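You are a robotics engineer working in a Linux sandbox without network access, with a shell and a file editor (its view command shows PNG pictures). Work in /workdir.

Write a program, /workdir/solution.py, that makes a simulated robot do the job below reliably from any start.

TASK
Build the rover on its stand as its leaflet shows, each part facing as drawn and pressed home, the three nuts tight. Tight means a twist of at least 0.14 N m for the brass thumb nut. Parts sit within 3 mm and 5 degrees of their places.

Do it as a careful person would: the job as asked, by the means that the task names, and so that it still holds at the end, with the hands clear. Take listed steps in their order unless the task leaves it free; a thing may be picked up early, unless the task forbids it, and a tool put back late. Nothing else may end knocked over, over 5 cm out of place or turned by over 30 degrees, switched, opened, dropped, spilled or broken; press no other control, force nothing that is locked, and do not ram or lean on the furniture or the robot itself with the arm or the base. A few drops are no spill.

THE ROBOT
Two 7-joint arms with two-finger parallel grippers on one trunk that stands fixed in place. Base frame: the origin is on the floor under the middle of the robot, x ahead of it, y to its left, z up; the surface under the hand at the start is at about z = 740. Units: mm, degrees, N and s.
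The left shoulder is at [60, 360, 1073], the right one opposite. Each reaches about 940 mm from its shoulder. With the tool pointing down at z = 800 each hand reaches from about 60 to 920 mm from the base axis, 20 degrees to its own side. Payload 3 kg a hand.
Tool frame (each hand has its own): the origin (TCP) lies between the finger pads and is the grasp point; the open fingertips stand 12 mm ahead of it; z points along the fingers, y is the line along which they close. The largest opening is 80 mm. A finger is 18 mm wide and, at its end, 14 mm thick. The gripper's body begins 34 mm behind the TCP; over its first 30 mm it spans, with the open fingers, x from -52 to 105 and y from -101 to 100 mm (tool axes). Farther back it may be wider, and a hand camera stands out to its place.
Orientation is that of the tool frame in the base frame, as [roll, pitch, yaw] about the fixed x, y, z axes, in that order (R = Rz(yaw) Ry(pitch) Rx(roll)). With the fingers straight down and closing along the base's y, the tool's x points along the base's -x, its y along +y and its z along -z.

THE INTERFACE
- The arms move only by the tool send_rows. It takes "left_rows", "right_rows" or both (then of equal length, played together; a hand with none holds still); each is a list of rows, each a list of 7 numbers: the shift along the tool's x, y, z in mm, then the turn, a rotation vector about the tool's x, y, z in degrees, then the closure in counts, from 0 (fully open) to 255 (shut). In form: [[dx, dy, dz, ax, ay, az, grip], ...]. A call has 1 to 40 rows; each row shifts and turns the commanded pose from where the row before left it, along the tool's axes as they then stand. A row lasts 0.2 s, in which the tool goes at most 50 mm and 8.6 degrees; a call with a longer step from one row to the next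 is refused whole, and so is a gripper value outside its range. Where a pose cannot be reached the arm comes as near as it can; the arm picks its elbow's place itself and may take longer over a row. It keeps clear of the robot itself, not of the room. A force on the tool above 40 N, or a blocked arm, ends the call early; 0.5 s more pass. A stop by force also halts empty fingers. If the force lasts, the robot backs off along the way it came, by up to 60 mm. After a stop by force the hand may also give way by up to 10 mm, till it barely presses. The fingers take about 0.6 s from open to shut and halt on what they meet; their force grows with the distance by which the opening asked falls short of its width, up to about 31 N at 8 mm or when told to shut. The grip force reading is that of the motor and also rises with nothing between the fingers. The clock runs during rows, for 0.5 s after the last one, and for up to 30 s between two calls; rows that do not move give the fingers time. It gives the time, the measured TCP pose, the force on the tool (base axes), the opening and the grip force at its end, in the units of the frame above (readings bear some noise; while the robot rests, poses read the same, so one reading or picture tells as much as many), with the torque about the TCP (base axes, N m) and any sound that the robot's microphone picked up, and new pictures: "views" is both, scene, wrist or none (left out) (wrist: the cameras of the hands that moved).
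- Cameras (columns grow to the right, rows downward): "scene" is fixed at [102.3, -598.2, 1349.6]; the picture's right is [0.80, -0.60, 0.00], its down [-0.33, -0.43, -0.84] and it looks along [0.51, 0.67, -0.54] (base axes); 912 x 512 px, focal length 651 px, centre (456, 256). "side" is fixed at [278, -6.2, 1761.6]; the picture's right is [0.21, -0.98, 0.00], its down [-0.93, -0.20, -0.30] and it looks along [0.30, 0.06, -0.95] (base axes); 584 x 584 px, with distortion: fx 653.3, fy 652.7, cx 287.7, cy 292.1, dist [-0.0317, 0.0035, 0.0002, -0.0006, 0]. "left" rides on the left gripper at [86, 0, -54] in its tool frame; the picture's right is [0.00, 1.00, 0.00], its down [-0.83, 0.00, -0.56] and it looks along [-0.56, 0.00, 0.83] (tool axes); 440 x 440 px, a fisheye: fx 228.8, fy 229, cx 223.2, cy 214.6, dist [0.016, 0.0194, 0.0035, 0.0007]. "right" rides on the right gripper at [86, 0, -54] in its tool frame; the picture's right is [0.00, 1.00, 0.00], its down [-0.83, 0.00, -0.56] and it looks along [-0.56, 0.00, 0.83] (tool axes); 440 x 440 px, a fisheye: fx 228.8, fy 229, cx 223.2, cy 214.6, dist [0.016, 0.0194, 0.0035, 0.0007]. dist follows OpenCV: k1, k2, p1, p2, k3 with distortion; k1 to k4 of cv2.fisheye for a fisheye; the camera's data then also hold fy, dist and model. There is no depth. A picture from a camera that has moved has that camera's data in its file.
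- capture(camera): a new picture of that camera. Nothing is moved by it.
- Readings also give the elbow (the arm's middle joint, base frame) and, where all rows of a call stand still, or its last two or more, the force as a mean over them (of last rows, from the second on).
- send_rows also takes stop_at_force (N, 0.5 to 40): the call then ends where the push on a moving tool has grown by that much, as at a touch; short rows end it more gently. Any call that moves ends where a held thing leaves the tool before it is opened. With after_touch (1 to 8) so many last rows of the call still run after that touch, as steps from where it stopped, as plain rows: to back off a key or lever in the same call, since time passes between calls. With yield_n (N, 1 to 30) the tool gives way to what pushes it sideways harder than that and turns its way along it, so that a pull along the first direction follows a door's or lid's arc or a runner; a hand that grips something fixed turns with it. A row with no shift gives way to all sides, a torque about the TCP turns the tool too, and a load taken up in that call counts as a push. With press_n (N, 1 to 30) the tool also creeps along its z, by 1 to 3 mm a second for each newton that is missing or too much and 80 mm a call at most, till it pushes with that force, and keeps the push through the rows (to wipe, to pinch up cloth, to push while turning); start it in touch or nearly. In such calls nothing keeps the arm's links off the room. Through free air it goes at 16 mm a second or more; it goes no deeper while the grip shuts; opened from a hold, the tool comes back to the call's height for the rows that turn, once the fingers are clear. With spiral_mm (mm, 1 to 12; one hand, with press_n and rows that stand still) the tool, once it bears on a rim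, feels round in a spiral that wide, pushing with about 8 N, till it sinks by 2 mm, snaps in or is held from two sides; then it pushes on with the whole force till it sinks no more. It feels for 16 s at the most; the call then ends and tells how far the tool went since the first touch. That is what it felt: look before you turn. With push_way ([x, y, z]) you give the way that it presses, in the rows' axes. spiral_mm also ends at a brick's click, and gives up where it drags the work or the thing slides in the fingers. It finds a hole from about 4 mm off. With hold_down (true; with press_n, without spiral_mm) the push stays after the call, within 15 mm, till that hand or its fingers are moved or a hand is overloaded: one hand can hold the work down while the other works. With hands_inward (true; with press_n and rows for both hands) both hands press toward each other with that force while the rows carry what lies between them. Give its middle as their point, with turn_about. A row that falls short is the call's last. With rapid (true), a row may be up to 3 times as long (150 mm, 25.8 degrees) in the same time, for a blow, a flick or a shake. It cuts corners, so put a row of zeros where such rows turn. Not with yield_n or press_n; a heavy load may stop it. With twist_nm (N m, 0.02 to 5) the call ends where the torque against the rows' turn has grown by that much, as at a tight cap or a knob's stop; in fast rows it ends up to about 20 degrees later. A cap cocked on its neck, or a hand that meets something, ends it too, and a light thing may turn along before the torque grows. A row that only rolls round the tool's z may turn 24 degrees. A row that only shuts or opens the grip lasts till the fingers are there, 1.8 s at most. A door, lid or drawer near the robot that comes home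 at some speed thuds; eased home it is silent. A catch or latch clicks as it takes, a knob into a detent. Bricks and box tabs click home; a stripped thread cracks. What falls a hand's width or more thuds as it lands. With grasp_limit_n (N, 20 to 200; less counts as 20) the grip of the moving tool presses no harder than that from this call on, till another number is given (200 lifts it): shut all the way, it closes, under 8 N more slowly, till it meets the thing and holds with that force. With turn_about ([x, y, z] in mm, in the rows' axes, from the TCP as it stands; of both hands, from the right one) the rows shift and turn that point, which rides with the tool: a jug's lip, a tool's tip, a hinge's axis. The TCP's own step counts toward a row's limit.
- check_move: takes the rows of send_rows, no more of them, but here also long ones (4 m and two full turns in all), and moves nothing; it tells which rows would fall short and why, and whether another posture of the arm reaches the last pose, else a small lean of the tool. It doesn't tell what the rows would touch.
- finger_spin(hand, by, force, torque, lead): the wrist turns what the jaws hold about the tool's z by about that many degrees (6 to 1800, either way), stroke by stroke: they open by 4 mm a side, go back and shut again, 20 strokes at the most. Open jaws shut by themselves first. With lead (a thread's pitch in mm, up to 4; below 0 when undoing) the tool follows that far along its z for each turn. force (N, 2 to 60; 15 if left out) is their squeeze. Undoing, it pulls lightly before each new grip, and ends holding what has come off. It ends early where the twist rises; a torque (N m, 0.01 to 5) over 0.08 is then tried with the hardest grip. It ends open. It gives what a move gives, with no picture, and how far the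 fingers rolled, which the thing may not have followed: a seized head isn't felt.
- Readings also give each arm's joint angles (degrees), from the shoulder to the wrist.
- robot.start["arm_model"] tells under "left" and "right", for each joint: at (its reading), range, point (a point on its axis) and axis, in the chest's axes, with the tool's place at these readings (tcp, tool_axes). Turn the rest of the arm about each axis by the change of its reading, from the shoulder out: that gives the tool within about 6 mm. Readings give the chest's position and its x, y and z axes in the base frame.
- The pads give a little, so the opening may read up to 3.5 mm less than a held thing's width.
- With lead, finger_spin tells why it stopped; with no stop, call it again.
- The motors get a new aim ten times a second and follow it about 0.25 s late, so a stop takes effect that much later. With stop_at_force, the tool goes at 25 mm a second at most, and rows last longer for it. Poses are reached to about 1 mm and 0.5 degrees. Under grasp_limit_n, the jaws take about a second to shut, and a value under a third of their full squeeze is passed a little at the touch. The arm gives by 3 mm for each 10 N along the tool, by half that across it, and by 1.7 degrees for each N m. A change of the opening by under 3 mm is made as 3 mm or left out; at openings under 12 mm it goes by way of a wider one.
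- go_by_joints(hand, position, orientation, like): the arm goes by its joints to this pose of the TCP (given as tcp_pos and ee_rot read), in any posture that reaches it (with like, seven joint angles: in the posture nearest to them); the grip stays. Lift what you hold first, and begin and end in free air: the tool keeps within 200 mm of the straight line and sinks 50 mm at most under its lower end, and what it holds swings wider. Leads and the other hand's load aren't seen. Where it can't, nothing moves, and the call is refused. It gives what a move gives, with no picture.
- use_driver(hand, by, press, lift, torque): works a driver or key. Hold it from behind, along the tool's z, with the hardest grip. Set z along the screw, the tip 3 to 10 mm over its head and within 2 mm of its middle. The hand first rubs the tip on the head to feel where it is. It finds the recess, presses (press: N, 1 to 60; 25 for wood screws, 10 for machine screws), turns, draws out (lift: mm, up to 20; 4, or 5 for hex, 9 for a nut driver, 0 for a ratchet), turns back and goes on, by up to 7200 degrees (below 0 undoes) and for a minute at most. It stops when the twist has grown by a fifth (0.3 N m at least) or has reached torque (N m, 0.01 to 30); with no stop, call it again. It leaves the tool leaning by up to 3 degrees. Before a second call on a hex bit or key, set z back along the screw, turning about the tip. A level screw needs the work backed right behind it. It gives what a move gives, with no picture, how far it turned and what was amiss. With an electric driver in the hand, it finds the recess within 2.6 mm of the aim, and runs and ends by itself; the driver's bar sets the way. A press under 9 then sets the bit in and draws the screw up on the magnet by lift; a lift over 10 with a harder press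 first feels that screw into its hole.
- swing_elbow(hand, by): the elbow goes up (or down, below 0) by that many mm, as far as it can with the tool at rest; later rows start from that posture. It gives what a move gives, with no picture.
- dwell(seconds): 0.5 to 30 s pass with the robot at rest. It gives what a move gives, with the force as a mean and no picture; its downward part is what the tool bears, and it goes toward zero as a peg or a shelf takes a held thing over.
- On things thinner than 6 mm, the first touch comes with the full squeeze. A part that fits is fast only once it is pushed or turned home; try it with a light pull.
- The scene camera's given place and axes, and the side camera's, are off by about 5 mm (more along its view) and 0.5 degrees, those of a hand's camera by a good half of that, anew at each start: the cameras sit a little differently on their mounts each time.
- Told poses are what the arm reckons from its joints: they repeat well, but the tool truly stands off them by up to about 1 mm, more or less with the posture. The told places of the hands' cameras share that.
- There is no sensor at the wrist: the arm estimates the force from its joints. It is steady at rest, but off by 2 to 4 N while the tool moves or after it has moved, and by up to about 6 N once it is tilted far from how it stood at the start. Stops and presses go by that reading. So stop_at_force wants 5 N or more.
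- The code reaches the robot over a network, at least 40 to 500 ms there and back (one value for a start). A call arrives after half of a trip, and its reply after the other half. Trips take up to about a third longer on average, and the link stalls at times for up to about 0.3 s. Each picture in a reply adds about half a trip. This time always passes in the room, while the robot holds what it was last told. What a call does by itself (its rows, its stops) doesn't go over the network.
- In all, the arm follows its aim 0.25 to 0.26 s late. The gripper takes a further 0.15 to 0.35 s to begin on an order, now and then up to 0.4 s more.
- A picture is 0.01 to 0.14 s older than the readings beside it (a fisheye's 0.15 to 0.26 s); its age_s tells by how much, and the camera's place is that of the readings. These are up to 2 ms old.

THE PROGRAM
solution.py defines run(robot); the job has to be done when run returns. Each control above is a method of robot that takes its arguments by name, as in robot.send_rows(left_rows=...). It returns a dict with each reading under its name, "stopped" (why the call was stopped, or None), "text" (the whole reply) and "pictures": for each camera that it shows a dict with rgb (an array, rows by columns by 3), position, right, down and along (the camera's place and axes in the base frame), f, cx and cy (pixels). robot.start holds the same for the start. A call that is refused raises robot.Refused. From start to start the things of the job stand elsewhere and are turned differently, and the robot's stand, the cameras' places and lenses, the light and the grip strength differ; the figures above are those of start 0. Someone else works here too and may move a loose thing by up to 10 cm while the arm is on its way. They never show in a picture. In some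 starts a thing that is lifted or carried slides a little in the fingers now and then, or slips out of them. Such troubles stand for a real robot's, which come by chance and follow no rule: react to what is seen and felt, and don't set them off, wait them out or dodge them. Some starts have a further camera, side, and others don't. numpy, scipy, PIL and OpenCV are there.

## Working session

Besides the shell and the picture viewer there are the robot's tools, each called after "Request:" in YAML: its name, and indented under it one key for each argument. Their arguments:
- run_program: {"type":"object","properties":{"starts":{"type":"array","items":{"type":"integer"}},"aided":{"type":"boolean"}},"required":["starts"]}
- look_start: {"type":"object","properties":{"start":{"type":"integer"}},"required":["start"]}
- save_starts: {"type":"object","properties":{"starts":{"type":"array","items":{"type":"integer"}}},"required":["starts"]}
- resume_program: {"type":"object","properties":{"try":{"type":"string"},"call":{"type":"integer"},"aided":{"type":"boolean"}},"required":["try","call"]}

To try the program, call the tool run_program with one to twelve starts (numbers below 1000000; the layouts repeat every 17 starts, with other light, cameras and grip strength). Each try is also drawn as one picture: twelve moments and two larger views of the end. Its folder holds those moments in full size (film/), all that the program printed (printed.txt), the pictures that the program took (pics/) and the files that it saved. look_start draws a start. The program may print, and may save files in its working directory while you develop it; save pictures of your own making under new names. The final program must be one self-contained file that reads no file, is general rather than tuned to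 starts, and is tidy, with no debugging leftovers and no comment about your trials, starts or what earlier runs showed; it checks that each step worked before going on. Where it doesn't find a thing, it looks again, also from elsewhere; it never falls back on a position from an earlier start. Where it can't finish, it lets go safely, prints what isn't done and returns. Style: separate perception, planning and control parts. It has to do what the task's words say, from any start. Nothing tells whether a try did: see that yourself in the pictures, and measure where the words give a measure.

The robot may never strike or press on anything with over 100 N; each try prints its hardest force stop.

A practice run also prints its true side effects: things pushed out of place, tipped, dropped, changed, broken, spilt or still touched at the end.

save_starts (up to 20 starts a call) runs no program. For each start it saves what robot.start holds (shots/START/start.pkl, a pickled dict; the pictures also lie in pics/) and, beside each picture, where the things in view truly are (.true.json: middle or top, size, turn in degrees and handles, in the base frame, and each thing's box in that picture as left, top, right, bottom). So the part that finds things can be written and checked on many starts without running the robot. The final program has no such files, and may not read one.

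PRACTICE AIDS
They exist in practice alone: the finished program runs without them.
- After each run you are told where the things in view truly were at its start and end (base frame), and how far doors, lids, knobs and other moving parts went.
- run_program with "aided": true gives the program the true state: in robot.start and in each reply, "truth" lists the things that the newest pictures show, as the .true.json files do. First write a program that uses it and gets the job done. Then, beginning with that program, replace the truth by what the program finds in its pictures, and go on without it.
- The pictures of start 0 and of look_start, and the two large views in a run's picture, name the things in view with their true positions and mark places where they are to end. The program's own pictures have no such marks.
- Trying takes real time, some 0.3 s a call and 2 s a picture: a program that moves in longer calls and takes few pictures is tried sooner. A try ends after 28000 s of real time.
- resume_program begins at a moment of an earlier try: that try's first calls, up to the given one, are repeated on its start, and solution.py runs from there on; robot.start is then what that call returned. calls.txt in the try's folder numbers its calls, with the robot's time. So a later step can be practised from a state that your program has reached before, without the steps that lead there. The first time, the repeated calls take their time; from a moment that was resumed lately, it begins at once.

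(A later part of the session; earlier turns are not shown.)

View /workdir/pics/m.png

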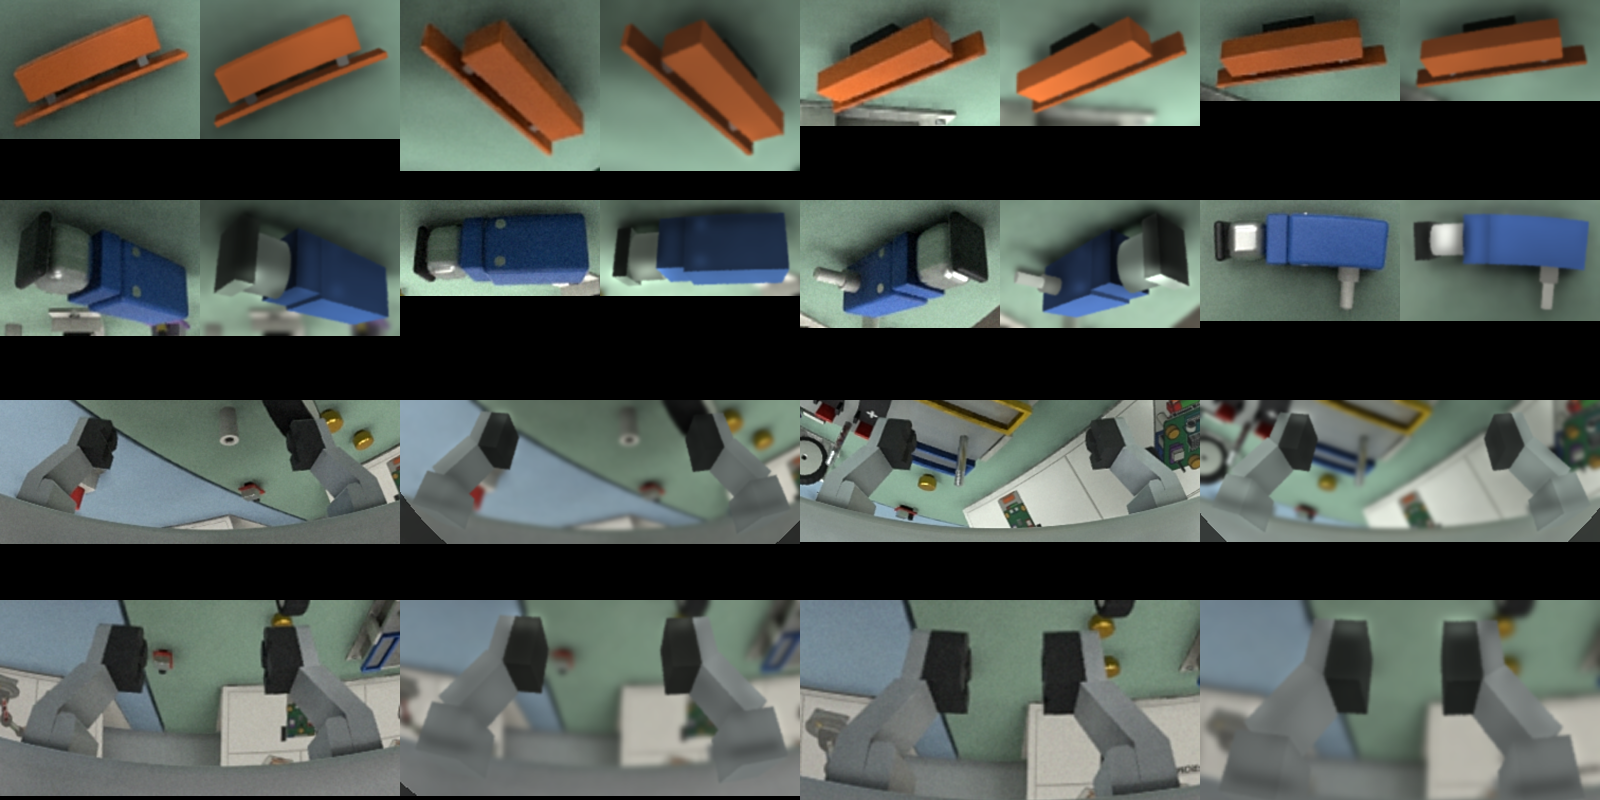

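```bash
cd /workdir && ls -la . src dev runs && cat src/a_geometry.py src/c_render.py
```

```text
.:
total 40
drwxr-xr-x  8 agent agent 4096 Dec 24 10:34 .
drwxr-xr-x 22 root  root  4096 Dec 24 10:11 ..
drwxr-xr-x  3 agent agent 4096 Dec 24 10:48 dev
drwxr-xr-x  2 agent agent 4096 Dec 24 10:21 pics
drwxr-xr-x  7 agent agent 4096 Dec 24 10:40 runs
drwxr-xr-x 19 agent agent 4096 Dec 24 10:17 shots
-rw-r--r--  1 agent agent 1571 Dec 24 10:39 solution.py
drwxr-xr-x  2 agent agent 4096 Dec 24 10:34 src
drwxr-xr-x  3 agent agent 4096 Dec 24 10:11 start0

dev:
total 84
drwxr-xr-x 3 agent agent 4096 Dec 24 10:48 .
drwxr-xr-x 8 agent agent 4096 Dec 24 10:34 ..
drwxr-xr-x 2 agent agent 4096 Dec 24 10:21 __pycache__
-rw-r--r-- 1 agent agent 2467 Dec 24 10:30 ba0.py
-rw-r--r-- 1 agent agent  176 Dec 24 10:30 cal0.npy
-rw-r--r-- 1 agent agent 3107 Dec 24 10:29 camlib.py
-rw-r--r-- 1 agent agent 1165 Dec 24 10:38 chassis.pkl
-rw-r--r-- 1 agent agent 1169 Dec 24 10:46 chassis2.pkl
-rw-r--r-- 1 agent agent 1129 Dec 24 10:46 chassis3.pkl
-rw-r--r-- 1 agent agent 1349 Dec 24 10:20 ctl0.py
-rw-r--r-- 1 agent agent 2138 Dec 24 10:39 ctl1.py
-rw-r--r-- 1 agent agent  443 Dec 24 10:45 fit2.py
-rw-r--r-- 1 agent agent 2120 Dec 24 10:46 fit3.py
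-rw-r--r-- 1 agent agent 2916 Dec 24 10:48 fit4.py
-rw-r--r-- 1 agent agent 1969 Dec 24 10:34 fit_chassis.py
-rw-r--r-- 1 agent agent 4342 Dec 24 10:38 fit_parts.py
-rw-r--r-- 1 agent agent  756 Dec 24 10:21 mont.py
-rw-r--r-- 1 agent agent 1073 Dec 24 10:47 o1.py
-rw-r--r-- 1 agent agent 5865 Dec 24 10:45 shapes0.py

runs:
total 28
drwxr-xr-x 7 agent agent 4096 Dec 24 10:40 .
drwxr-xr-x 8 agent agent 4096 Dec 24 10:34 ..
drwxr-xr-x 3 agent agent 4096 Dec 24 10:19 002_start2
drwxr-xr-x 4 agent agent 4096 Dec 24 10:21 003_start0
drwxr-xr-x 4 agent agent 4096 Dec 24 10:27 004_start0
drwxr-xr-x 4 agent agent 4096 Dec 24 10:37 005_start0
drwxr-xr-x 4 agent agent 4096 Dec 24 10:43 006_start0

src:
total 24
drwxr-xr-x 2 agent agent  4096 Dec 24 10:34 .
drwxr-xr-x 8 agent agent  4096 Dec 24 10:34 ..
-rw-r--r-- 1 agent agent  1733 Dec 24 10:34 a_geometry.py
-rw-r--r-- 1 agent agent 11032 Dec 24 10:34 c_render.py
import copy
import itertools
import math

import cv2
import numpy as np
from scipy.optimize import least_squares
from scipy.spatial.transform import Rotation

# ----------------------------------------------------------------------------
# Geometry.  A pose is a 4 x 4 matrix; lengths are in mm, angles in degrees.
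# ----------------------------------------------------------------------------

UP = np.array([0.0, 0.0, 1.0])


def shift(x=0.0, y=0.0, z=0.0):
    pose = np.eye(4)
    pose[:3, 3] = x, y, z
    return pose


def turn(x=0.0, y=0.0, z=0.0):
    """The pose that turns by a rotation vector."""
    pose = np.eye(4)
    pose[:3, :3] = cv2.Rodrigues(np.radians([float(x), float(y), float(z)]))[0]
    return pose


def nudge(step):
    """The pose for six numbers: a shift and a rotation vector."""
    pose = turn(*step[3:6])
    pose[:3, 3] = step[:3]
    return pose


def six(pose):
    """The inverse of nudge."""
    return np.r_[pose[:3, 3], Rotation.from_matrix(pose[:3, :3]).as_rotvec(degrees=True)]


def inverse(pose):
    out = np.eye(4)
    out[:3, :3] = pose[:3, :3].T
    out[:3, 3] = -pose[:3, 3] @ pose[:3, :3]
    return out


def carry(pose, points):
    return np.asarray(points, float) @ pose[:3, :3].T + pose[:3, 3]


def placed(pose, position):
    """The same orientation at another position."""
    out = pose.copy()
    out[:3, 3] = position
    return out


def heading(vector):
    return math.degrees(math.atan2(vector[1], vector[0]))


def wrap(angle):
    return (angle + 180.0) % 360.0 - 180.0


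def angle_between(a, b):
    return math.degrees(math.acos(np.clip(np.dot(a, b) / np.linalg.norm(a) / np.linalg.norm(b), -1, 1)))


def length(vector):
    return float(np.linalg.norm(vector))
# ----------------------------------------------------------------------------
# Perception: pictures, drawing of shapes, fitting of drawn shapes to pictures
# ----------------------------------------------------------------------------


class Lens:
    """The fisheye of a hand camera, with two by two rays for each pixel."""

    def __init__(self, data):
        self.focal = np.array([data["f"], data.get("fy", data["f"])], float)
        self.centre = np.array([data["cx"], data["cy"]], float) - PIXEL_ORIGIN
        self.dist = np.asarray(data["dist"], float)
        self.rows, self.cols = data["rgb"].shape[:2]
        row, col = np.mgrid[:2 * self.rows, :2 * self.cols]
        fine = (np.dstack([col, row]) + np.random.default_rng(0).random(col.shape + (2,))) / 2 - 0.5
        row, col = np.mgrid[:self.rows, :self.cols]
        self.rays = {1: self.ray(np.dstack([col, row])).astype(np.float32), 2: self.ray(fine).astype(np.float32)}

    def pixel(self, points):
        radial = np.hypot(points[..., 0], points[..., 1]) + 1e-9
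        angle = np.arctan2(radial, points[..., 2])
        return points[..., :2] * (self._bend(angle) / radial)[..., None] * self.focal + self.centre

    def ray(self, pixels):
        flat = (np.asarray(pixels, float) - self.centre) / self.focal
        bent = np.hypot(flat[..., 0], flat[..., 1]) + 1e-9
        angles = np.linspace(0, 1.6, 3200)
        angle = np.interp(bent, self._bend(angles), angles)
        return np.concatenate([flat * (np.sin(angle) / bent)[..., None], np.cos(angle)[..., None]], -1)

    def _bend(self, angle):
        square, k = angle * angle, self.dist
        return angle * (1 + square * (k[0] + square * (k[1] + square * (k[2] + square * k[3]))))


class Drawing:
    """Solids cast into a window (left, top, right, bottom) of a picture.

    scene lists (shape, pose in the camera's frame).  For each ray, face holds the number of the face that it meets
    (0 for none) and depth how far away that is."""

    CORNERS = np.array([c for c in itertools.product((-1, 0, 1), repeat=3)], float)

    def __init__(self, lens, scene, window, fineness):
        self.window, self.fineness = window, fineness
        left, top, right, bottom = (fineness * edge for edge in window)
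        self.rays = lens.rays[fineness][top:bottom, left:right]
        self.face = np.zeros(self.rays.shape[:2], np.int32)
        self.depth = np.full(self.rays.shape[:2], FAR, np.float32)
        self.solids = [(owner, solid, pose @ solid.pose) for owner, (shape, pose) in enumerate(scene) for solid in shape]
        for number, (_, solid, pose) in enumerate(self.solids):
            outline = (lens.pixel(carry(pose, self.CORNERS * solid.half)) + 0.5) * fineness - (left, top)
            slack = 2 + 0.04 * np.ptp(outline, axis=0).max()
            (x0, y0), (x1, y1) = np.maximum(outline.min(0) - slack, 0).astype(int), (outline.max(0) + slack).astype(int)
            area = np.s_[y0:max(y1, 0), x0:max(x1, 0)]
            if self.depth[area].size:
                depth, side = self._cast(solid, pose, self.rays[area])
                nearer = depth < self.depth[area]
                self.depth[area][nearer] = depth[nearer]
                self.face[area][nearer] = side[nearer] + (1 + 3 * number)
        self.owner = np.array([-1] + [owner for owner, _, _ in self.solids for _ in range(3)])
        self.material = np.array([0] + [solid.material for _, solid, _ in self.solids for _ in range(3)])

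    @staticmethod
    def _cast(solid, pose, rays):
        start = (-pose[:3, 3] @ pose[:3, :3] / solid.half).astype(np.float32)
        way = np.tensordot((pose[:3, :3] / solid.half).T.astype(np.float32), rays, (1, 2))
        with np.errstate(all="ignore"):
            pace = 1 / way
            middle, spread = -start[:, None, None] * pace, np.abs(pace)
            enter, leave = middle - spread, middle + spread
            if solid.round:
                square = way[0] * way[0] + way[1] * way[1]
                nearest = -(start[0] * way[0] + start[1] * way[1]) / square
                chord = np.sqrt(nearest * nearest - (start[0] ** 2 + start[1] ** 2 - 1) / square)
                wall, side, out = nearest - chord, 0, nearest + chord
            else:
                wall, side, out = np.maximum(enter[0], enter[1]), enter[1] > enter[0], np.minimum(leave[0], leave[1])
            depth = np.maximum(wall, enter[2])
            met = (depth < np.minimum(out, leave[2])) & (depth > 0)
            return np.where(met, depth, np.float32(FAR)), np.where(enter[2] > wall, 2, side)

    def per_pixel(self, values):
        """A value for each ray, averaged over each pixel."""
        size = self.window[2] - self.window[0], self.window[3] - self.window[1]
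        return cv2.resize(values.astype(np.float32, copy=False), size, interpolation=cv2.INTER_AREA)

    def per_face(self, values):
        """A value for each pixel, summed over each face."""
        spread = cv2.resize(values, self.face.shape[::-1], interpolation=cv2.INTER_NEAREST)
        return np.bincount(self.face.ravel(), spread.ravel(), len(self.owner)) / self.fineness ** 2

    def foremost(self, reach):
        """For each pixel, the face and the point nearest to the camera within reach: an edge moves with these."""
        fine, size = self.fineness, 2 * reach * self.fineness + 1
        order = np.round(np.minimum(self.depth, 2000) * 4).astype(np.float64) * 4096 + self.face
        order = cv2.erode(order, np.ones((size, size), np.uint8))[::fine, ::fine]
        return (order % 4096).astype(int), self.rays[::fine, ::fine] * (order // 4096 / 4)[..., None]

    def lighting(self, up):
        """How bright each face should be: the light comes from above."""
        light = [1.0]
        for _, solid, pose in self.solids:
            rise = -np.sign(pose[:3, 3] @ pose[:3, :3]) * (up @ pose[:3, :3])
            if solid.round:
                rise[0] = 0.8 * math.sqrt(max(0.0, 1 - rise[2] ** 2))
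            light.extend(0.62 + 0.38 * np.maximum(rise, -0.3))
        return np.array(light)


def blur(image, sigma):
    return cv2.GaussianBlur(image, (0, 0), sigma, borderType=cv2.BORDER_REPLICATE)


def window_around(lens, scene, margin):
    corners = np.vstack([carry(pose @ solid.pose, Drawing.CORNERS * solid.half) for shape, pose in scene for solid in shape])
    pixels = lens.pixel(corners)
    left, top = np.maximum(pixels.min(0) - margin, 0).astype(int)
    right, bottom = np.minimum(pixels.max(0) + margin, (lens.cols, lens.rows)).astype(int)
    return (left, top, right, bottom) if right - left > 8 and bottom - top > 8 else None


class Comparison:
    """A drawing, coloured to match its window of a picture, and what is left over."""

    def __init__(self, view, drawing, softness, free_colours=True):
        left, top, right, bottom = drawing.window
        seen, usable = view.image[top:bottom, left:right], view.usable[top:bottom, left:right]
        sigma = math.hypot(view.sharpness, softness)
        seen = blur(seen, softness) if softness else seen
        empty = blur(drawing.per_pixel(drawing.face == 0), sigma)
        vague = blur(drawing.per_pixel((drawing.material == VAGUE)[drawing.face]), sigma)
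        backdrop = self._backdrop(seen, empty, usable, 2.0 + 3 * softness)
        tint, light = view.tints(), drawing.lighting(view.up)
        shade = np.ones(len(light))
        self.weight = usable * np.clip(1 - 6 * vague, 0, 1)
        trust = self.weight * (1 - empty)
        for round_ in range(4 if free_colours else 1):
            if round_:
                tint, shade = self._recolour(drawing, seen - drawn, trust, sigma, tint, shade, light)
            colours = (tint[drawing.material] * (shade * light)[:, None]).astype(np.float32)
            colours[0] = 0
            drawn = blur(drawing.per_pixel(colours[drawing.face]), sigma) + empty[..., None] * backdrop
        level = blur(self.weight * drawn.mean(2), 4 + 3 * softness) + 1e-3
        gain = (blur(self.weight * seen.mean(2), 4 + 3 * softness) + 1e-3) / level
        self.tint, self.seen, self.backdrop, self.empty = tint, seen, backdrop, empty
        self.drawn = drawn * gain[..., None] if free_colours else drawn
        self.scale = 1 / (0.25 * view.table.mean() + blur(seen.mean(2), 2.5))
        self.error = self._emphasise(seen - self.drawn)

    def _emphasise(self, difference):
        """Shadows and highlights change the brightness, so differences of hue count for more."""
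        return (difference - 0.55 * difference.mean(2, keepdims=True)) * self.scale[..., None]

    @staticmethod
    def _backdrop(seen, empty, usable, sigma):
        clear = (np.clip(empty * 12 - 11, 0, 1) * usable).astype(np.float32)
        total, weight = 1e-7 * seen, 1e-7
        for share, size in ((1, sigma), (0.003, 3 * sigma)):
            total = total + share * blur(seen * clear[..., None], size)
            weight = weight + share * blur(clear, size)[..., None]
        return total / weight

    @staticmethod
    def _recolour(drawing, rest, trust, sigma, tint, shade, light):
        rest = blur(rest * trust[..., None], sigma)
        area = drawing.per_face(blur(trust, sigma))
        sums = np.stack([drawing.per_face(np.ascontiguousarray(rest[..., c])) for c in range(3)], 1)
        base = tint[drawing.material] * light[:, None]
        change = ((sums * base).sum(1) / (base * base).sum(1) - 4 * (shade - 1)) / (area + 4)
        change = np.clip(shade + change, 0.3, 2.5) - shade
        sums -= (change * area)[:, None] * base
        shade = shade + change
        bright = shade * light
        extent = np.bincount(drawing.material, area * bright * bright, len(tint)) + 4
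        tint = tint + np.stack([np.bincount(drawing.material, sums[:, c] * bright, len(tint)) / extent for c in range(3)], 1)
        return np.maximum(tint, 3), shade

    def equations(self, lens, points, moving, motion):
        """Normal equations for a motion (points x 3 x freedoms, in the camera's frame) of the pixels that move."""
        slopes = [self._emphasise(cv2.Scharr(self.drawn, cv2.CV_32F, dx, 1 - dx) / 32)[moving] for dx in (1, 0)]
        points, error = points[moving].astype(float), self.error[moving]
        here = lens.pixel(points)
        flow = np.stack([(lens.pixel(points + 0.01 * axis) - here) / 0.01 for axis in np.eye(3)], -1)
        slope = -np.stack(slopes, -1) @ flow @ motion
        size = (error * error).sum(1)
        edges = (slopes[0] ** 2 + slopes[1] ** 2).sum(1)
        weight = self.weight[moving] / (1 + size / (0.04 ** 2 + 0.5 * edges))
        weighted = (slope * weight[:, None, None]).reshape(-1, motion.shape[-1])
        return weighted.T @ slope.reshape(weighted.shape), weighted.T @ error.ravel()


def rigid_motion(points, frame):
    """How points move for a shift (mm) and a turn (degrees) in the axes of a frame."""
    arms = points - frame[:3, 3]
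    axes = frame[:3, :3].T
    return np.stack([np.broadcast_to(a, arms.shape) for a in axes] + [np.cross(np.radians(a), arms) for a in axes], -1)
```

```bash
cd /workdir && cat dev/shapes0.py dev/ctl1.py dev/fit_chassis.py dev/fit4.py dev/camlib.py dev/mont.py
```

```text
import sys; sys.path.insert(0,'/workdir/dev')
exec(open('/workdir/src/a_geometry.py').read())
FAR=1e4; PIXEL_ORIGIN=0.0
MATERIALS=dict(table=(1,1,1),vague=(1,1,1),plate=(1.15,.95,1.05),tab=(1.35,1.08,1.15),black=(.28,.22,.25),white=(1.6,1.25,1.4),yellow=(1.45,.9,.15),blue=(.35,.5,1.3),red=(1.3,.25,.25),
 orange=(1.75,.65,.25),green=(.5,1,.45),board=(.22,.6,.42),teal=(.25,.8,.9),purple=(.8,.35,1.05),brass=(1.1,.65,.15),steel=(1.2,.95,1.05),finger=(1.1,.95,1.15),hole=(.35,.3,.33))
NAMES=list(MATERIALS); VAGUE=1
exec(open('/workdir/src/c_render.py').read())
class Solid:
    def __init__(s,material,pose,half,round_):
        s.material=NAMES.index(material); s.pose=pose; s.half=np.array(half,float); s.round=round_
def box(m,x,y,z):
    lo,hi=np.array([sorted(x),sorted(y),sorted(z)],float).T
    return Solid(m,shift(*(lo+hi)/2),(hi-lo)/2,False)
def rod(m,r,x,y,z):
    sp=[v if isinstance(v,tuple) else (v,v) for v in (x,y,z)]
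    k=[isinstance(v,tuple) for v in (x,y,z)].index(True)
    return Solid(m,shift(*np.mean(sp,1))@[turn(y=90),turn(x=90),turn()][k],(r,r,abs(sp[k][1]-sp[k][0])/2),True)
def about(c,s): return (c-s/2,c+s/2)
def frame(m,x,y,lx,ly,w,z):
    return [box(m,about(x+s*(lx+w)/2,w),about(y,ly+2*w),z) for s in(-1,1)]+[box(m,about(x,lx),about(y+s*(ly+w)/2,w),z) for s in(-1,1)]
def slab(m,x,y,z,r):
    return [box(m,x,y,z)]+[rod('vague',r/2,a,b,(z[0],z[1]+.1)) for a in(x[0]+1,x[1]-1) for b in(y[0]+1,y[1]-1)]
import camlib, json
_L={}; SHARP=[.75]
class View:
    def __init__(s,c):
        d=dict(f=c.f,fy=c.fy,cx=c.cx,cy=c.cy,dist=c.dist,rgb=c.rgb)
        if 'l' not in _L: _L['l']=Lens(d)
        s.lens=_L['l']; s.image=c.rgb.astype(np.float32); s.hand=c.hand
        s.told=np.eye(4); s.told[:3,:3]=c.R; s.told[:3,3]=c.p
        s.up=c.R[2].copy(); s.sharpness=SHARP[0]
        s.usable=(s.lens.rays[1][...,2]>.53).astype(np.float32)
        im=s.image[:290].reshape(-1,3); m=(im[:,1]>im[:,0]*1.1)&(im[:,1]>im[:,2]*1.03)&(im[:,1]<im[:,0]*1.5)&(im[:,1]>50)
        s.table=np.median(im[m],0) if m.sum()>500 else np.array([100,125,108.])
    def tints(s): return np.array(list(MATERIALS.values()))*s.table
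def multi_fit(views,build,dims,poses,cal,free,its=(2,2,1,1,.5,0,0,0,0),fitcal=True,posesig=(5,5,5,5,5,5),viewsig=(.3,.15),extra=None,show=None,dimsig=3,datasig=.25,verbose=True):
    """views: list of (View, pose key). dims: dict. poses: dict key->4x4. cal: dict hand->6"""
    keys=list(poses); nd=len(free); hands=['left','right']
    N=nd+6*len(keys)+12+6*len(views); x=np.zeros(N); d0=dict(dims); P0=dict(poses); c0={h:np.array(cal[h]) for h in hands}
    ps=lambda k: posesig[k] if isinstance(posesig,dict) else posesig
    sig=np.r_[[dimsig]*nd,np.concatenate([ps(k) for k in keys]),np.tile([3,3,3,.5,.5,.5] if fitcal else [1e-3]*6,2),np.tile([viewsig[0]]*3+[viewsig[1]]*3,len(views))]
    for soft in its:
        D=dict(d0); D.update({k:d0[k]+x[i] for i,k in enumerate(free)})
        shape=build(D); alt=[build({**D,k:D[k]+.01}) for k in free]
        H=np.diag(1/sig**2); g=-x/sig**2; out=[]; tot=[]
        for vi,(v,key) in enumerate(views):
            ip=nd+6*keys.index(key); ic=nd+6*len(keys)+6*hands.index(v.hand); iv=nd+6*len(keys)+12+6*vi
            cam=v.told@nudge(c0[v.hand]+x[ic:ic+6]+x[iv:iv+6])
            T=inverse(cam)@P0[key]@nudge(x[ip:ip+6])
            scene=[(shape,T)]+([(s_,inverse(cam)@p_) for s_,p_ in extra(v)] if extra else [])
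            win=window_around(v.lens,scene[:1],10)
            if win is None: continue
            dr=Drawing(v.lens,scene,win,2); cp=Comparison(v,dr,soft)
            face,pts=dr.foremost(2+int(soft*1.5)); mv=dr.owner[face]==0
            if mv.sum()<20: continue
            p=pts[mv].astype(float); si=(face[mv]-1)//3
            M=np.zeros((len(p),3,nd+12))
            for j in np.unique(si):
                sel=si==j; s0=shape[j]; q=carry(inverse(T@s0.pose),p[sel])/s0.half; qc=np.clip(q,-1,1)
                if s0.round: qc[:,:2]=q[:,:2]/np.maximum(1,np.hypot(q[:,0],q[:,1]))[:,None]
                base=carry(T@s0.pose,qc*s0.half); p[sel]=base
                for i,a in enumerate(alt):
                    s1=a[j]
                    if np.abs(s1.half-s0.half).max()+np.abs(s1.pose-s0.pose).max()>1e-9:
                        if base is None: base=carry(T@s0.pose,qc*s0.half)
                        M[sel,:,i]=(carry(T@s1.pose,qc*s1.half)-base)/.01
            M[:,:,nd:nd+6]=rigid_motion(p,T); M[:,:,nd+6:]=-rigid_motion(p,np.eye(4)); pts[mv]=p
            h,b=cp.equations(v.lens,pts,mv,M); h/=datasig**2; b/=datasig**2
            A=np.zeros((nd+12,N)); A[:nd,:nd]=np.eye(nd); A[nd:nd+6,ip:ip+6]=np.eye(6); A[nd+6:,ic:ic+6]=np.eye(6); A[nd+6:,iv:iv+6]=np.eye(6)
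            H+=A.T@h@A; g+=A.T@b; out.append((cp,dr,v)); tot.append(np.sqrt((cp.error[mv]**2).sum(1).mean()))
        dx=np.linalg.solve(H,g); x+=dx*(1.5 if soft==0 else 1.2)
    sd=np.sqrt(np.diag(np.linalg.inv(H)))
    D=dict(d0); D.update({k:round(float(d0[k]+x[i]),2) for i,k in enumerate(free)})
    P={k:P0[k]@nudge(x[nd+6*i:nd+6*i+6]) for i,k in enumerate(keys)}
    ic=nd+6*len(keys); Cc={h:c0[h]+x[ic+6*i:ic+6*i+6] for i,h in enumerate(hands)}
    if verbose:
        print('rms',np.round(np.mean(tot),4),'last step',np.abs(dx[:nd]).max().round(2) if nd else 0,' '.join(f'{k}={D[k]}'+('?' if sd[i]>.25 else '') for i,k in enumerate(free)))
        for k in keys: print('  pose',k,six(P[k]).round(2))
        if fitcal: print('  cal',{h:Cc[h].round(2).tolist() for h in hands},'view sd',x[ic+12:].reshape(-1,6).std(0).round(2))
    return D,P,Cc,out
def pairs(out,size=300):
    ims=[]
    for cp,dr,v in out:
        sc=size/max(cp.seen.shape[:2])
        for im in (cp.seen,cp.drawn*(.4+.6*cp.weight[...,None])): ims.append(cv2.resize((im*130/v.table[1]).clip(0,255).astype(np.uint8),None,fx=sc,fy=sc,interpolation=cv2.INTER_CUBIC))
    return ims
from mont import mont
exec(open('/workdir/src/a_geometry.py').read())
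CAM=np.array([86,0,-54.])
def tool(p,yaw=180.,tilt=0.): return shift(*p)@turn(z=yaw)@turn(x=180)@turn(y=-tilt)
def campose(c,yaw,tilt=0): return tool(c,yaw,tilt)@shift(*-CAM)
def counts(w): return float(np.clip(255*(1-w/80),0,255))
class Arm:
    def __init__(s,robot,h):
        s.r=robot; s.h=h; s.take(robot.start); s.aim=s.pose.copy(); s.grip=0 if s.width>75 else 255
    def take(s,r):
        h=s.h; s.reply=r; s.pose=shift(*r[h+'_tcp_pos']); s.pose[:3,:3]=Rotation.from_euler('xyz',r[h+'_ee_rot'],degrees=True).as_matrix()
        s.width=r[h+'_gripper_width']; s.force=np.array(r[h+'_ft_force']); s.q=r[h+'_joint angles']; return r
    def rows(s,targets,step=40):
        out=[]; A=s.aim
        for T in targets:
            d=six(inverse(A)@T); n=max(1,int(np.ceil(max(length(d[:3])/step,length(d[3:])/8))))
            for i in range(n):
                out.append([*(d[:3]@turn(*d[3:]*i/n)[:3,:3]/n),*(d[3:]/n),s.grip])
            A=T
        return [[float(v) for v in r] for r in out]
    def send(s,rows,**kw):
        return s.take(s.r.send_rows(**{s.h+'_rows':rows},**kw))
    def go(s,*targets,step=40,rest=0,**kw):
        rows=s.rows(targets,step)+[[0]*6+[s.grip]]*rest
        while rows:
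            r=s.send(rows[:40],**(kw if len(rows)<=40 else {})); rows=rows[40:]
            if r['stopped']: break
        s.aim=targets[-1] if targets else s.aim
        if r['stopped'] or length(s.pose[:3,3]-s.aim[:3,3])>4:
            print(s.h,'STOP',r['stopped'],s.pose[:3,3].round(1),s.aim[:3,3].round(1)); s.aim=s.pose.copy()
        return r
    def yaw(s): return heading(s.aim[:3,0])%360
    def travel(s,T,z=880,**kw):
        A=placed(s.aim,[*s.aim[:2,3],max(z,s.aim[2,3])]); B=placed(T,[*T[:2,3],max(z,T[2,3])])
        y0=heading(np.cross(A[:3,1],A[:3,2]))%360; y1=heading(T[:3,0])%360
        way=[A]
        if abs(y1-y0)>170: way.append(tool((A[:3,3]+B[:3,3])/2,(y0+y1)/2))
        return s.go(*way,B,T,**kw)
    def jaws(s,w,**kw):
        s.grip=counts(w); return s.send([[0]*6+[s.grip]],**kw)
    def shot(s): return s.r.capture(camera=s.h)['pictures'][s.h]
from shapes0 import *
import pickle,time
C=camlib.loadrun('004_')
dims=dict(px0=-81,px1=81,py=52,fx=44,fy=40.5,flx=65,fly=20,fw=3.2,fh=6,sx=-69.5,slx=11,sly=23,sw=3,sh=6,c1=-39,c2=-6,cw=21,cl=55,ch=4,ey=27.5,et=3.5,ew=16,eh=16,ky=18.5,kl=8,kx=9,kt=3,kh=11,my=12.5,
 ax=-23,ay=41,bx=58,sr=2.5,st=39,tz=2,tfx=-84.5,tfy=34,tfl=25,tt=5,tsy=56,ts1=-55,ts2=16,tsl=21,trx=84.5,trl=41,bx0=-99,bx1=95,by=56,bz=-23)
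def build(d):
    globals().update(d)
    S=slab('plate',(px0,px1),(-py,py),(-3,0),5)
    S+=frame('yellow',fx,fy,flx,fly,fw,(0,fh))+frame('blue',fx,-fy,flx,fly,fw,(0,fh))+frame('black',sx,0,slx,sly,sw,(0,sh))
    for c in (c1,c2):
        S+=[box('black',about(c,cw),about(0,cl),(0,ch)),box('black',about(c,ew),about(ey,et),(0,eh)),box('red',about(c,ew),about(-ey,et),(0,eh))]
        S+=[box('black',about(c+a*kx,kt),about(b*ky,kl),(0,kh)) for a in(-1,1) for b in(-1,1)]
        S+=[box('white',about(c,8),about(-my,2),(0,ch+.2)),box('white',about(c,2),about(-my,8),(0,ch+.2)),box('white',about(c+1,3),about(my,6),(0,ch+.2))]
    S+=[rod('steel',sr,x,y,(0,st)) for x,y in((ax,ay),(ax,-ay),(bx,0))]
    for s in(-1,1):
        S+=[box('tab',about(tfx,tt),about(s*tfy,tfl),(bz,tz))]+[box('tab',about(t,tsl),about(s*tsy,tt),(bz,tz)) for t in(ts1,ts2)]
    S+=[box('tab',about(trx,tt),about(0,trl),(bz,tz)),box('tab',(bx0,bx1),(-by,by),(bz-2,bz))]
    return S
if __name__=='__main__':
    V=[(View(C[k]),'c') for k in '003 006 008 013 016 018 020 023 025 028 084 086 089 099'.split()]
    cal=dict(right=np.load('cal0.npy'),left=np.zeros(6))
    t=time.time()
    D,P,cal,out=multi_fit(V,build,dims,{'c':shift(681,30,765)},cal,[],its=(4,4,3,3,2,2,1,1),posesig=(5,5,5,.01,.01,2))
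    free=[k for k in dims if k not in('px0',)]
    D,P,cal,out=multi_fit(V,build,D,P,cal,free,its=(1,1,.5,.5,0,0,0,0),posesig=(5,5,5,.1,.1,2))
    print(time.time()-t)
    pickle.dump((D,P,cal),open('chassis.pkl','wb'))
    mont(pairs([out[i] for i in(0,4,11)],560),4,'../pics/m.png')
from shapes0 import *
import pickle,sys
sys.x=1
import fit_parts as fp
C=camlib.loadrun('006_'); C4=camlib.loadrun('004_'); C5=camlib.loadrun('005_')
D,P,cal=pickle.load(open('chassis3.pkl','rb')); G=globals()
def motor(d,m='blue',s=-1):
    G.update(d); can=rod('steel',1,(x3,x2),0,11); can.half[:2]=h3/2,w3/2
    return [box(m,(x1,32),about(0,w),(0,h)),box(m,(x2,x1),about(0,w2),(0,h2)),can,box('black',(x4,x3),about(0,w4),about(11,h4)),rod('tab',r1,sx,(s*9,s*l1),sz),rod('tab',r2,sx,(s*l1,s*l2),sz)]
J=dict(bumper=(fp.bumper,dict(bw=14,bl=56,z0=7.5,z1=18,x0=-13.7,x1=-11.3,ll=76,z2=6,z3=18,px=0,r=2,y=20),(711.3,152,146,'054 056 057 059 4:135 4:133 4:131 4:138')),
motor=(motor,dict(x1=-4,w=19,h=22,x2=-12,w2=18.5,h2=20,x3=-28.5,w3=17,h3=19,x4=-32,w4=16,h4=20,r1=3.6,sx=20,l1=16,sz=12,r2=2.4,l2=28),(493.5,-108.5,48,'013 014 016 028 031 4:035 4:040')))
ims=[]
for n,(b,d,v) in J.items():
    V=[(View(C4[k[2:]] if ':' in k else C[k]),'a') for k in v[3].split()]
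    Ps={'a':shift(v[0],v[1],740)@turn(z=v[2])}
    kw=dict(fitcal=False,viewsig=(.3,.08),datasig=.12)
    d,Ps,_,out=multi_fit(V,b,d,Ps,cal,list(d),its=(1,1,.5,.5,0,0,0,0,0,0,0,0,0,0),posesig=(5,5,.1,.01,.01,10),dimsig=1,**kw)
    ims+=pairs(out[:4],200)
W={}
def fingers(d):
    G.update(d); S=[]
    for s in(-1,1):
        y=lambda a,b:(s*(Wd/2+a),s*(Wd/2+b))
        S+=[box('black',(px0,px1),y(p0,pt),(pz0,pz1)),box('finger',(gx0,gx1),y(pt,gt),(gz0,gz1))]
        sl=box('finger',(-10,10),(-sw,sw),(-10,10)); sl.pose=shift(0,s*(Wd/2+sy),sz)@turn(x=s*30); S.append(sl)
        S.append(box('finger',(-10.5,10.5),y(u0,u1),(-36,uz)))
    return S
d=dict(px0=-9,px1=9,p0=0,pt=8.5,pz0=-6,pz1=12,gx0=-9,gx1=9,gt=14,gz0=-6,gz1=12,sw=3.5,sy=16,sz=-13,u0=13,u1=25,uz=-22)
CAMT=np.eye(4); CAMT[:3,3]=86,0,-54; a=math.radians(34.2); CAMT[:3,:3]=np.array([[0,1,0],[-math.cos(a),0,-math.sin(a)],[-math.sin(a),0,math.cos(a)]]).T
for Wd,c in((80,C[ '028']),(80,C['054']),(40,C5['045']),(19.9,C5['048']),(0,C5['054'])):
    v=View(c); v.told=CAMT.copy()
    if c.hand=='right': v.told[:3,3]=85.3,-0.6,-54
    _,_,_,out=multi_fit([(v,'a')],fingers,d,{'a':np.eye(4)},cal,[],its=(2,2,1,1,.5,0,0,0,0),posesig=(2,2,2,.01,.01,.01),fitcal=False,viewsig=(.001,.001),datasig=.12)
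    ims+=pairs(out,400)
mont([np.hstack([np.pad(i,((0,200-i.shape[0]),(0,200-i.shape[1]),(0,0))) for i in ims[k:k+8]]) for k in(0,8)]+[np.hstack([np.pad(i,((0,400-i.shape[0]),(0,400-i.shape[1]),(0,0)))[:200] for i in ims[k:k+4]]) for k in(16,20)],1,'../pics/m.png')
import pickle
for s in range(5):
    st=pickle.load(open(f'../shots/{s}/start.pkl','rb'))
    for h in('left','right'):
        T=shift(*st[h+'_tcp_pos']); T[:3,:3]=Rotation.from_euler('xyz',st[h+'_ee_rot'],degrees=True).as_matrix(); p=st['pictures'][h]
        K=shift(*p['position']); K[:3,:3]=np.array([p['right'],p['down'],p['along']]).T; print(s,h,six(inverse(CAMT)@inverse(T)@K).round(2),(inverse(T)@K)[:3,3].round(2))
import numpy as np, cv2, json, pickle
class Cam:
    def __init__(s,d,rgb=None):
        s.p=np.array(d['position'],float)
        R=np.array([d['right'],d['down'],d['along']],float).T
        u,_,vt=np.linalg.svd(R); s.R=u@vt
        s.f=d['f']; s.fy=d.get('fy',d['f']); s.cx=d['cx']; s.cy=d['cy']
        s.model=d.get('model'); s.dist=np.array(d.get('dist',[0]*5),float)
        s.rgb=rgb if rgb is not None else d.get('rgb')
    def proj(s,P):
        P=np.asarray(P,float); q=(P-s.p)@s.R
        x,y,z=q[...,0],q[...,1],q[...,2]
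        if s.model=='fisheye':
            r=np.hypot(x,y)+1e-12; t=np.arctan2(r,z); k=s.dist; t2=t*t
            td=t*(1+t2*(k[0]+t2*(k[1]+t2*(k[2]+t2*k[3]))))
            a,b=x/r*td,y/r*td
        else:
            a,b=x/z,y/z
            if s.model:
                k=s.dist; r2=a*a+b*b; g=1+r2*(k[0]+r2*(k[1]+r2*k[4]))
                a,b=a*g+2*k[2]*a*b+k[3]*(r2+2*a*a), b*g+k[2]*(r2+2*b*b)+2*k[3]*a*b
        return np.stack([s.f*a+s.cx,s.fy*b+s.cy],-1)
    def ray(s,uv):
        uv=np.asarray(uv,float); a=(uv[...,0]-s.cx)/s.f; b=(uv[...,1]-s.cy)/s.fy
        if s.model=='fisheye':
            td=np.hypot(a,b)+1e-12; t=td.copy(); k=s.dist
            for _ in range(12):
                t2=t*t; t=t-(t*(1+t2*(k[0]+t2*(k[1]+t2*(k[2]+t2*k[3]))))-td)/(1+t2*(3*k[0]+t2*(5*k[1]+t2*(7*k[2]+9*t2*k[3]))))
            q=np.stack([a/td*np.sin(t),b/td*np.sin(t),np.cos(t)],-1)
        else:
            x,y=a.copy(),b.copy()
            if s.model:
                k=s.dist
                for _ in range(10):
                    r2=x*x+y*y; g=1+r2*(k[0]+r2*(k[1]+r2*k[4]))
                    x,y=(a-2*k[2]*x*y-k[3]*(r2+2*x*x))/g,(b-k[2]*(r2+2*y*y)-2*k[3]*x*y)/g
            q=np.stack([x,y,np.ones_like(x)],-1); q/=np.linalg.norm(q,axis=-1,keepdims=True)
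        return q@s.R.T
    def hit(s,uv,z):
        d=s.ray(uv); t=(z-s.p[2])/d[...,2]; return s.p+d*t[...,None]
    def ortho(s,origin,ex,ey,w,h,res):
        j,i=np.meshgrid((np.arange(int(w*res))+.5)/res-w/2,(np.arange(int(h*res))+.5)/res-h/2)
        P=np.array(origin)+j[...,None]*np.array(ex)+i[...,None]*np.array(ey)
        uv=s.proj(P).astype(np.float32)
        return cv2.remap(s.rgb,uv[...,0],uv[...,1],cv2.INTER_CUBIC)
def load(stem):
    return Cam(json.load(open(stem+'.json')),cv2.imread(stem+'.png')[...,::-1].copy())
def tri(obs):
    A=np.zeros((3,3)); b=np.zeros(3)
    for c,uv in obs:
        d=c.ray(np.array(uv,float)); M=np.eye(3)-np.outer(d,d); A+=M; b+=M@c.p
    return np.linalg.solve(A,b)
def save(name,rgb): cv2.imwrite(name,np.ascontiguousarray(rgb[...,::-1]))
def view(c,P,size,res=8):
    P=np.array(P,float); a=P-c.p; a/=np.linalg.norm(a)
    ex=np.cross(a,[0,0,1.]) if abs(a[2])<.98 else np.array([0,-1.,0]); ex/=np.linalg.norm(ex); ey=np.cross(a,ex)
    return c.ortho(P,ex,ey,size,size,res)
def loadrun(name):
    import glob
    out={}
    for f in sorted(glob.glob('/workdir/runs/'+name+'*/pics/*.png')):
        k,cam=f.split('/')[-1][:-4].split('_')
        if cam in('left','right'):
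            c=load(f[:-4]); c.hand=cam; out[k if k not in out else k+'r']=c
    return out
import sys,cv2,numpy as np,os
def mont(ims,cols,out,labels=None):
    h=max(i.shape[0] for i in ims); w=max(i.shape[1] for i in ims)
    rows=(len(ims)+cols-1)//cols; g=np.zeros((rows*h,cols*w,3),np.uint8)
    for k,i in enumerate(ims):
        i=np.ascontiguousarray(i)
        if labels: cv2.putText(i,str(labels[k]),(3,14),0,.5,(255,0,255),1,cv2.LINE_AA)
        g[k//cols*h:k//cols*h+i.shape[0],k%cols*w:k%cols*w+i.shape[1]]=i
    cv2.imwrite(out,g[...,::-1])
if __name__=='__main__':
    cols=int(sys.argv[1]); sc=float(sys.argv[2]); fs=sys.argv[3:]
    mont([cv2.resize(cv2.imread(f)[...,::-1],None,fx=sc,fy=sc,interpolation=cv2.INTER_CUBIC if sc>1 else cv2.INTER_AREA) for f in fs],cols,'/workdir/pics/m.png',[os.path.basename(f)[:-4] for f in fs])
```

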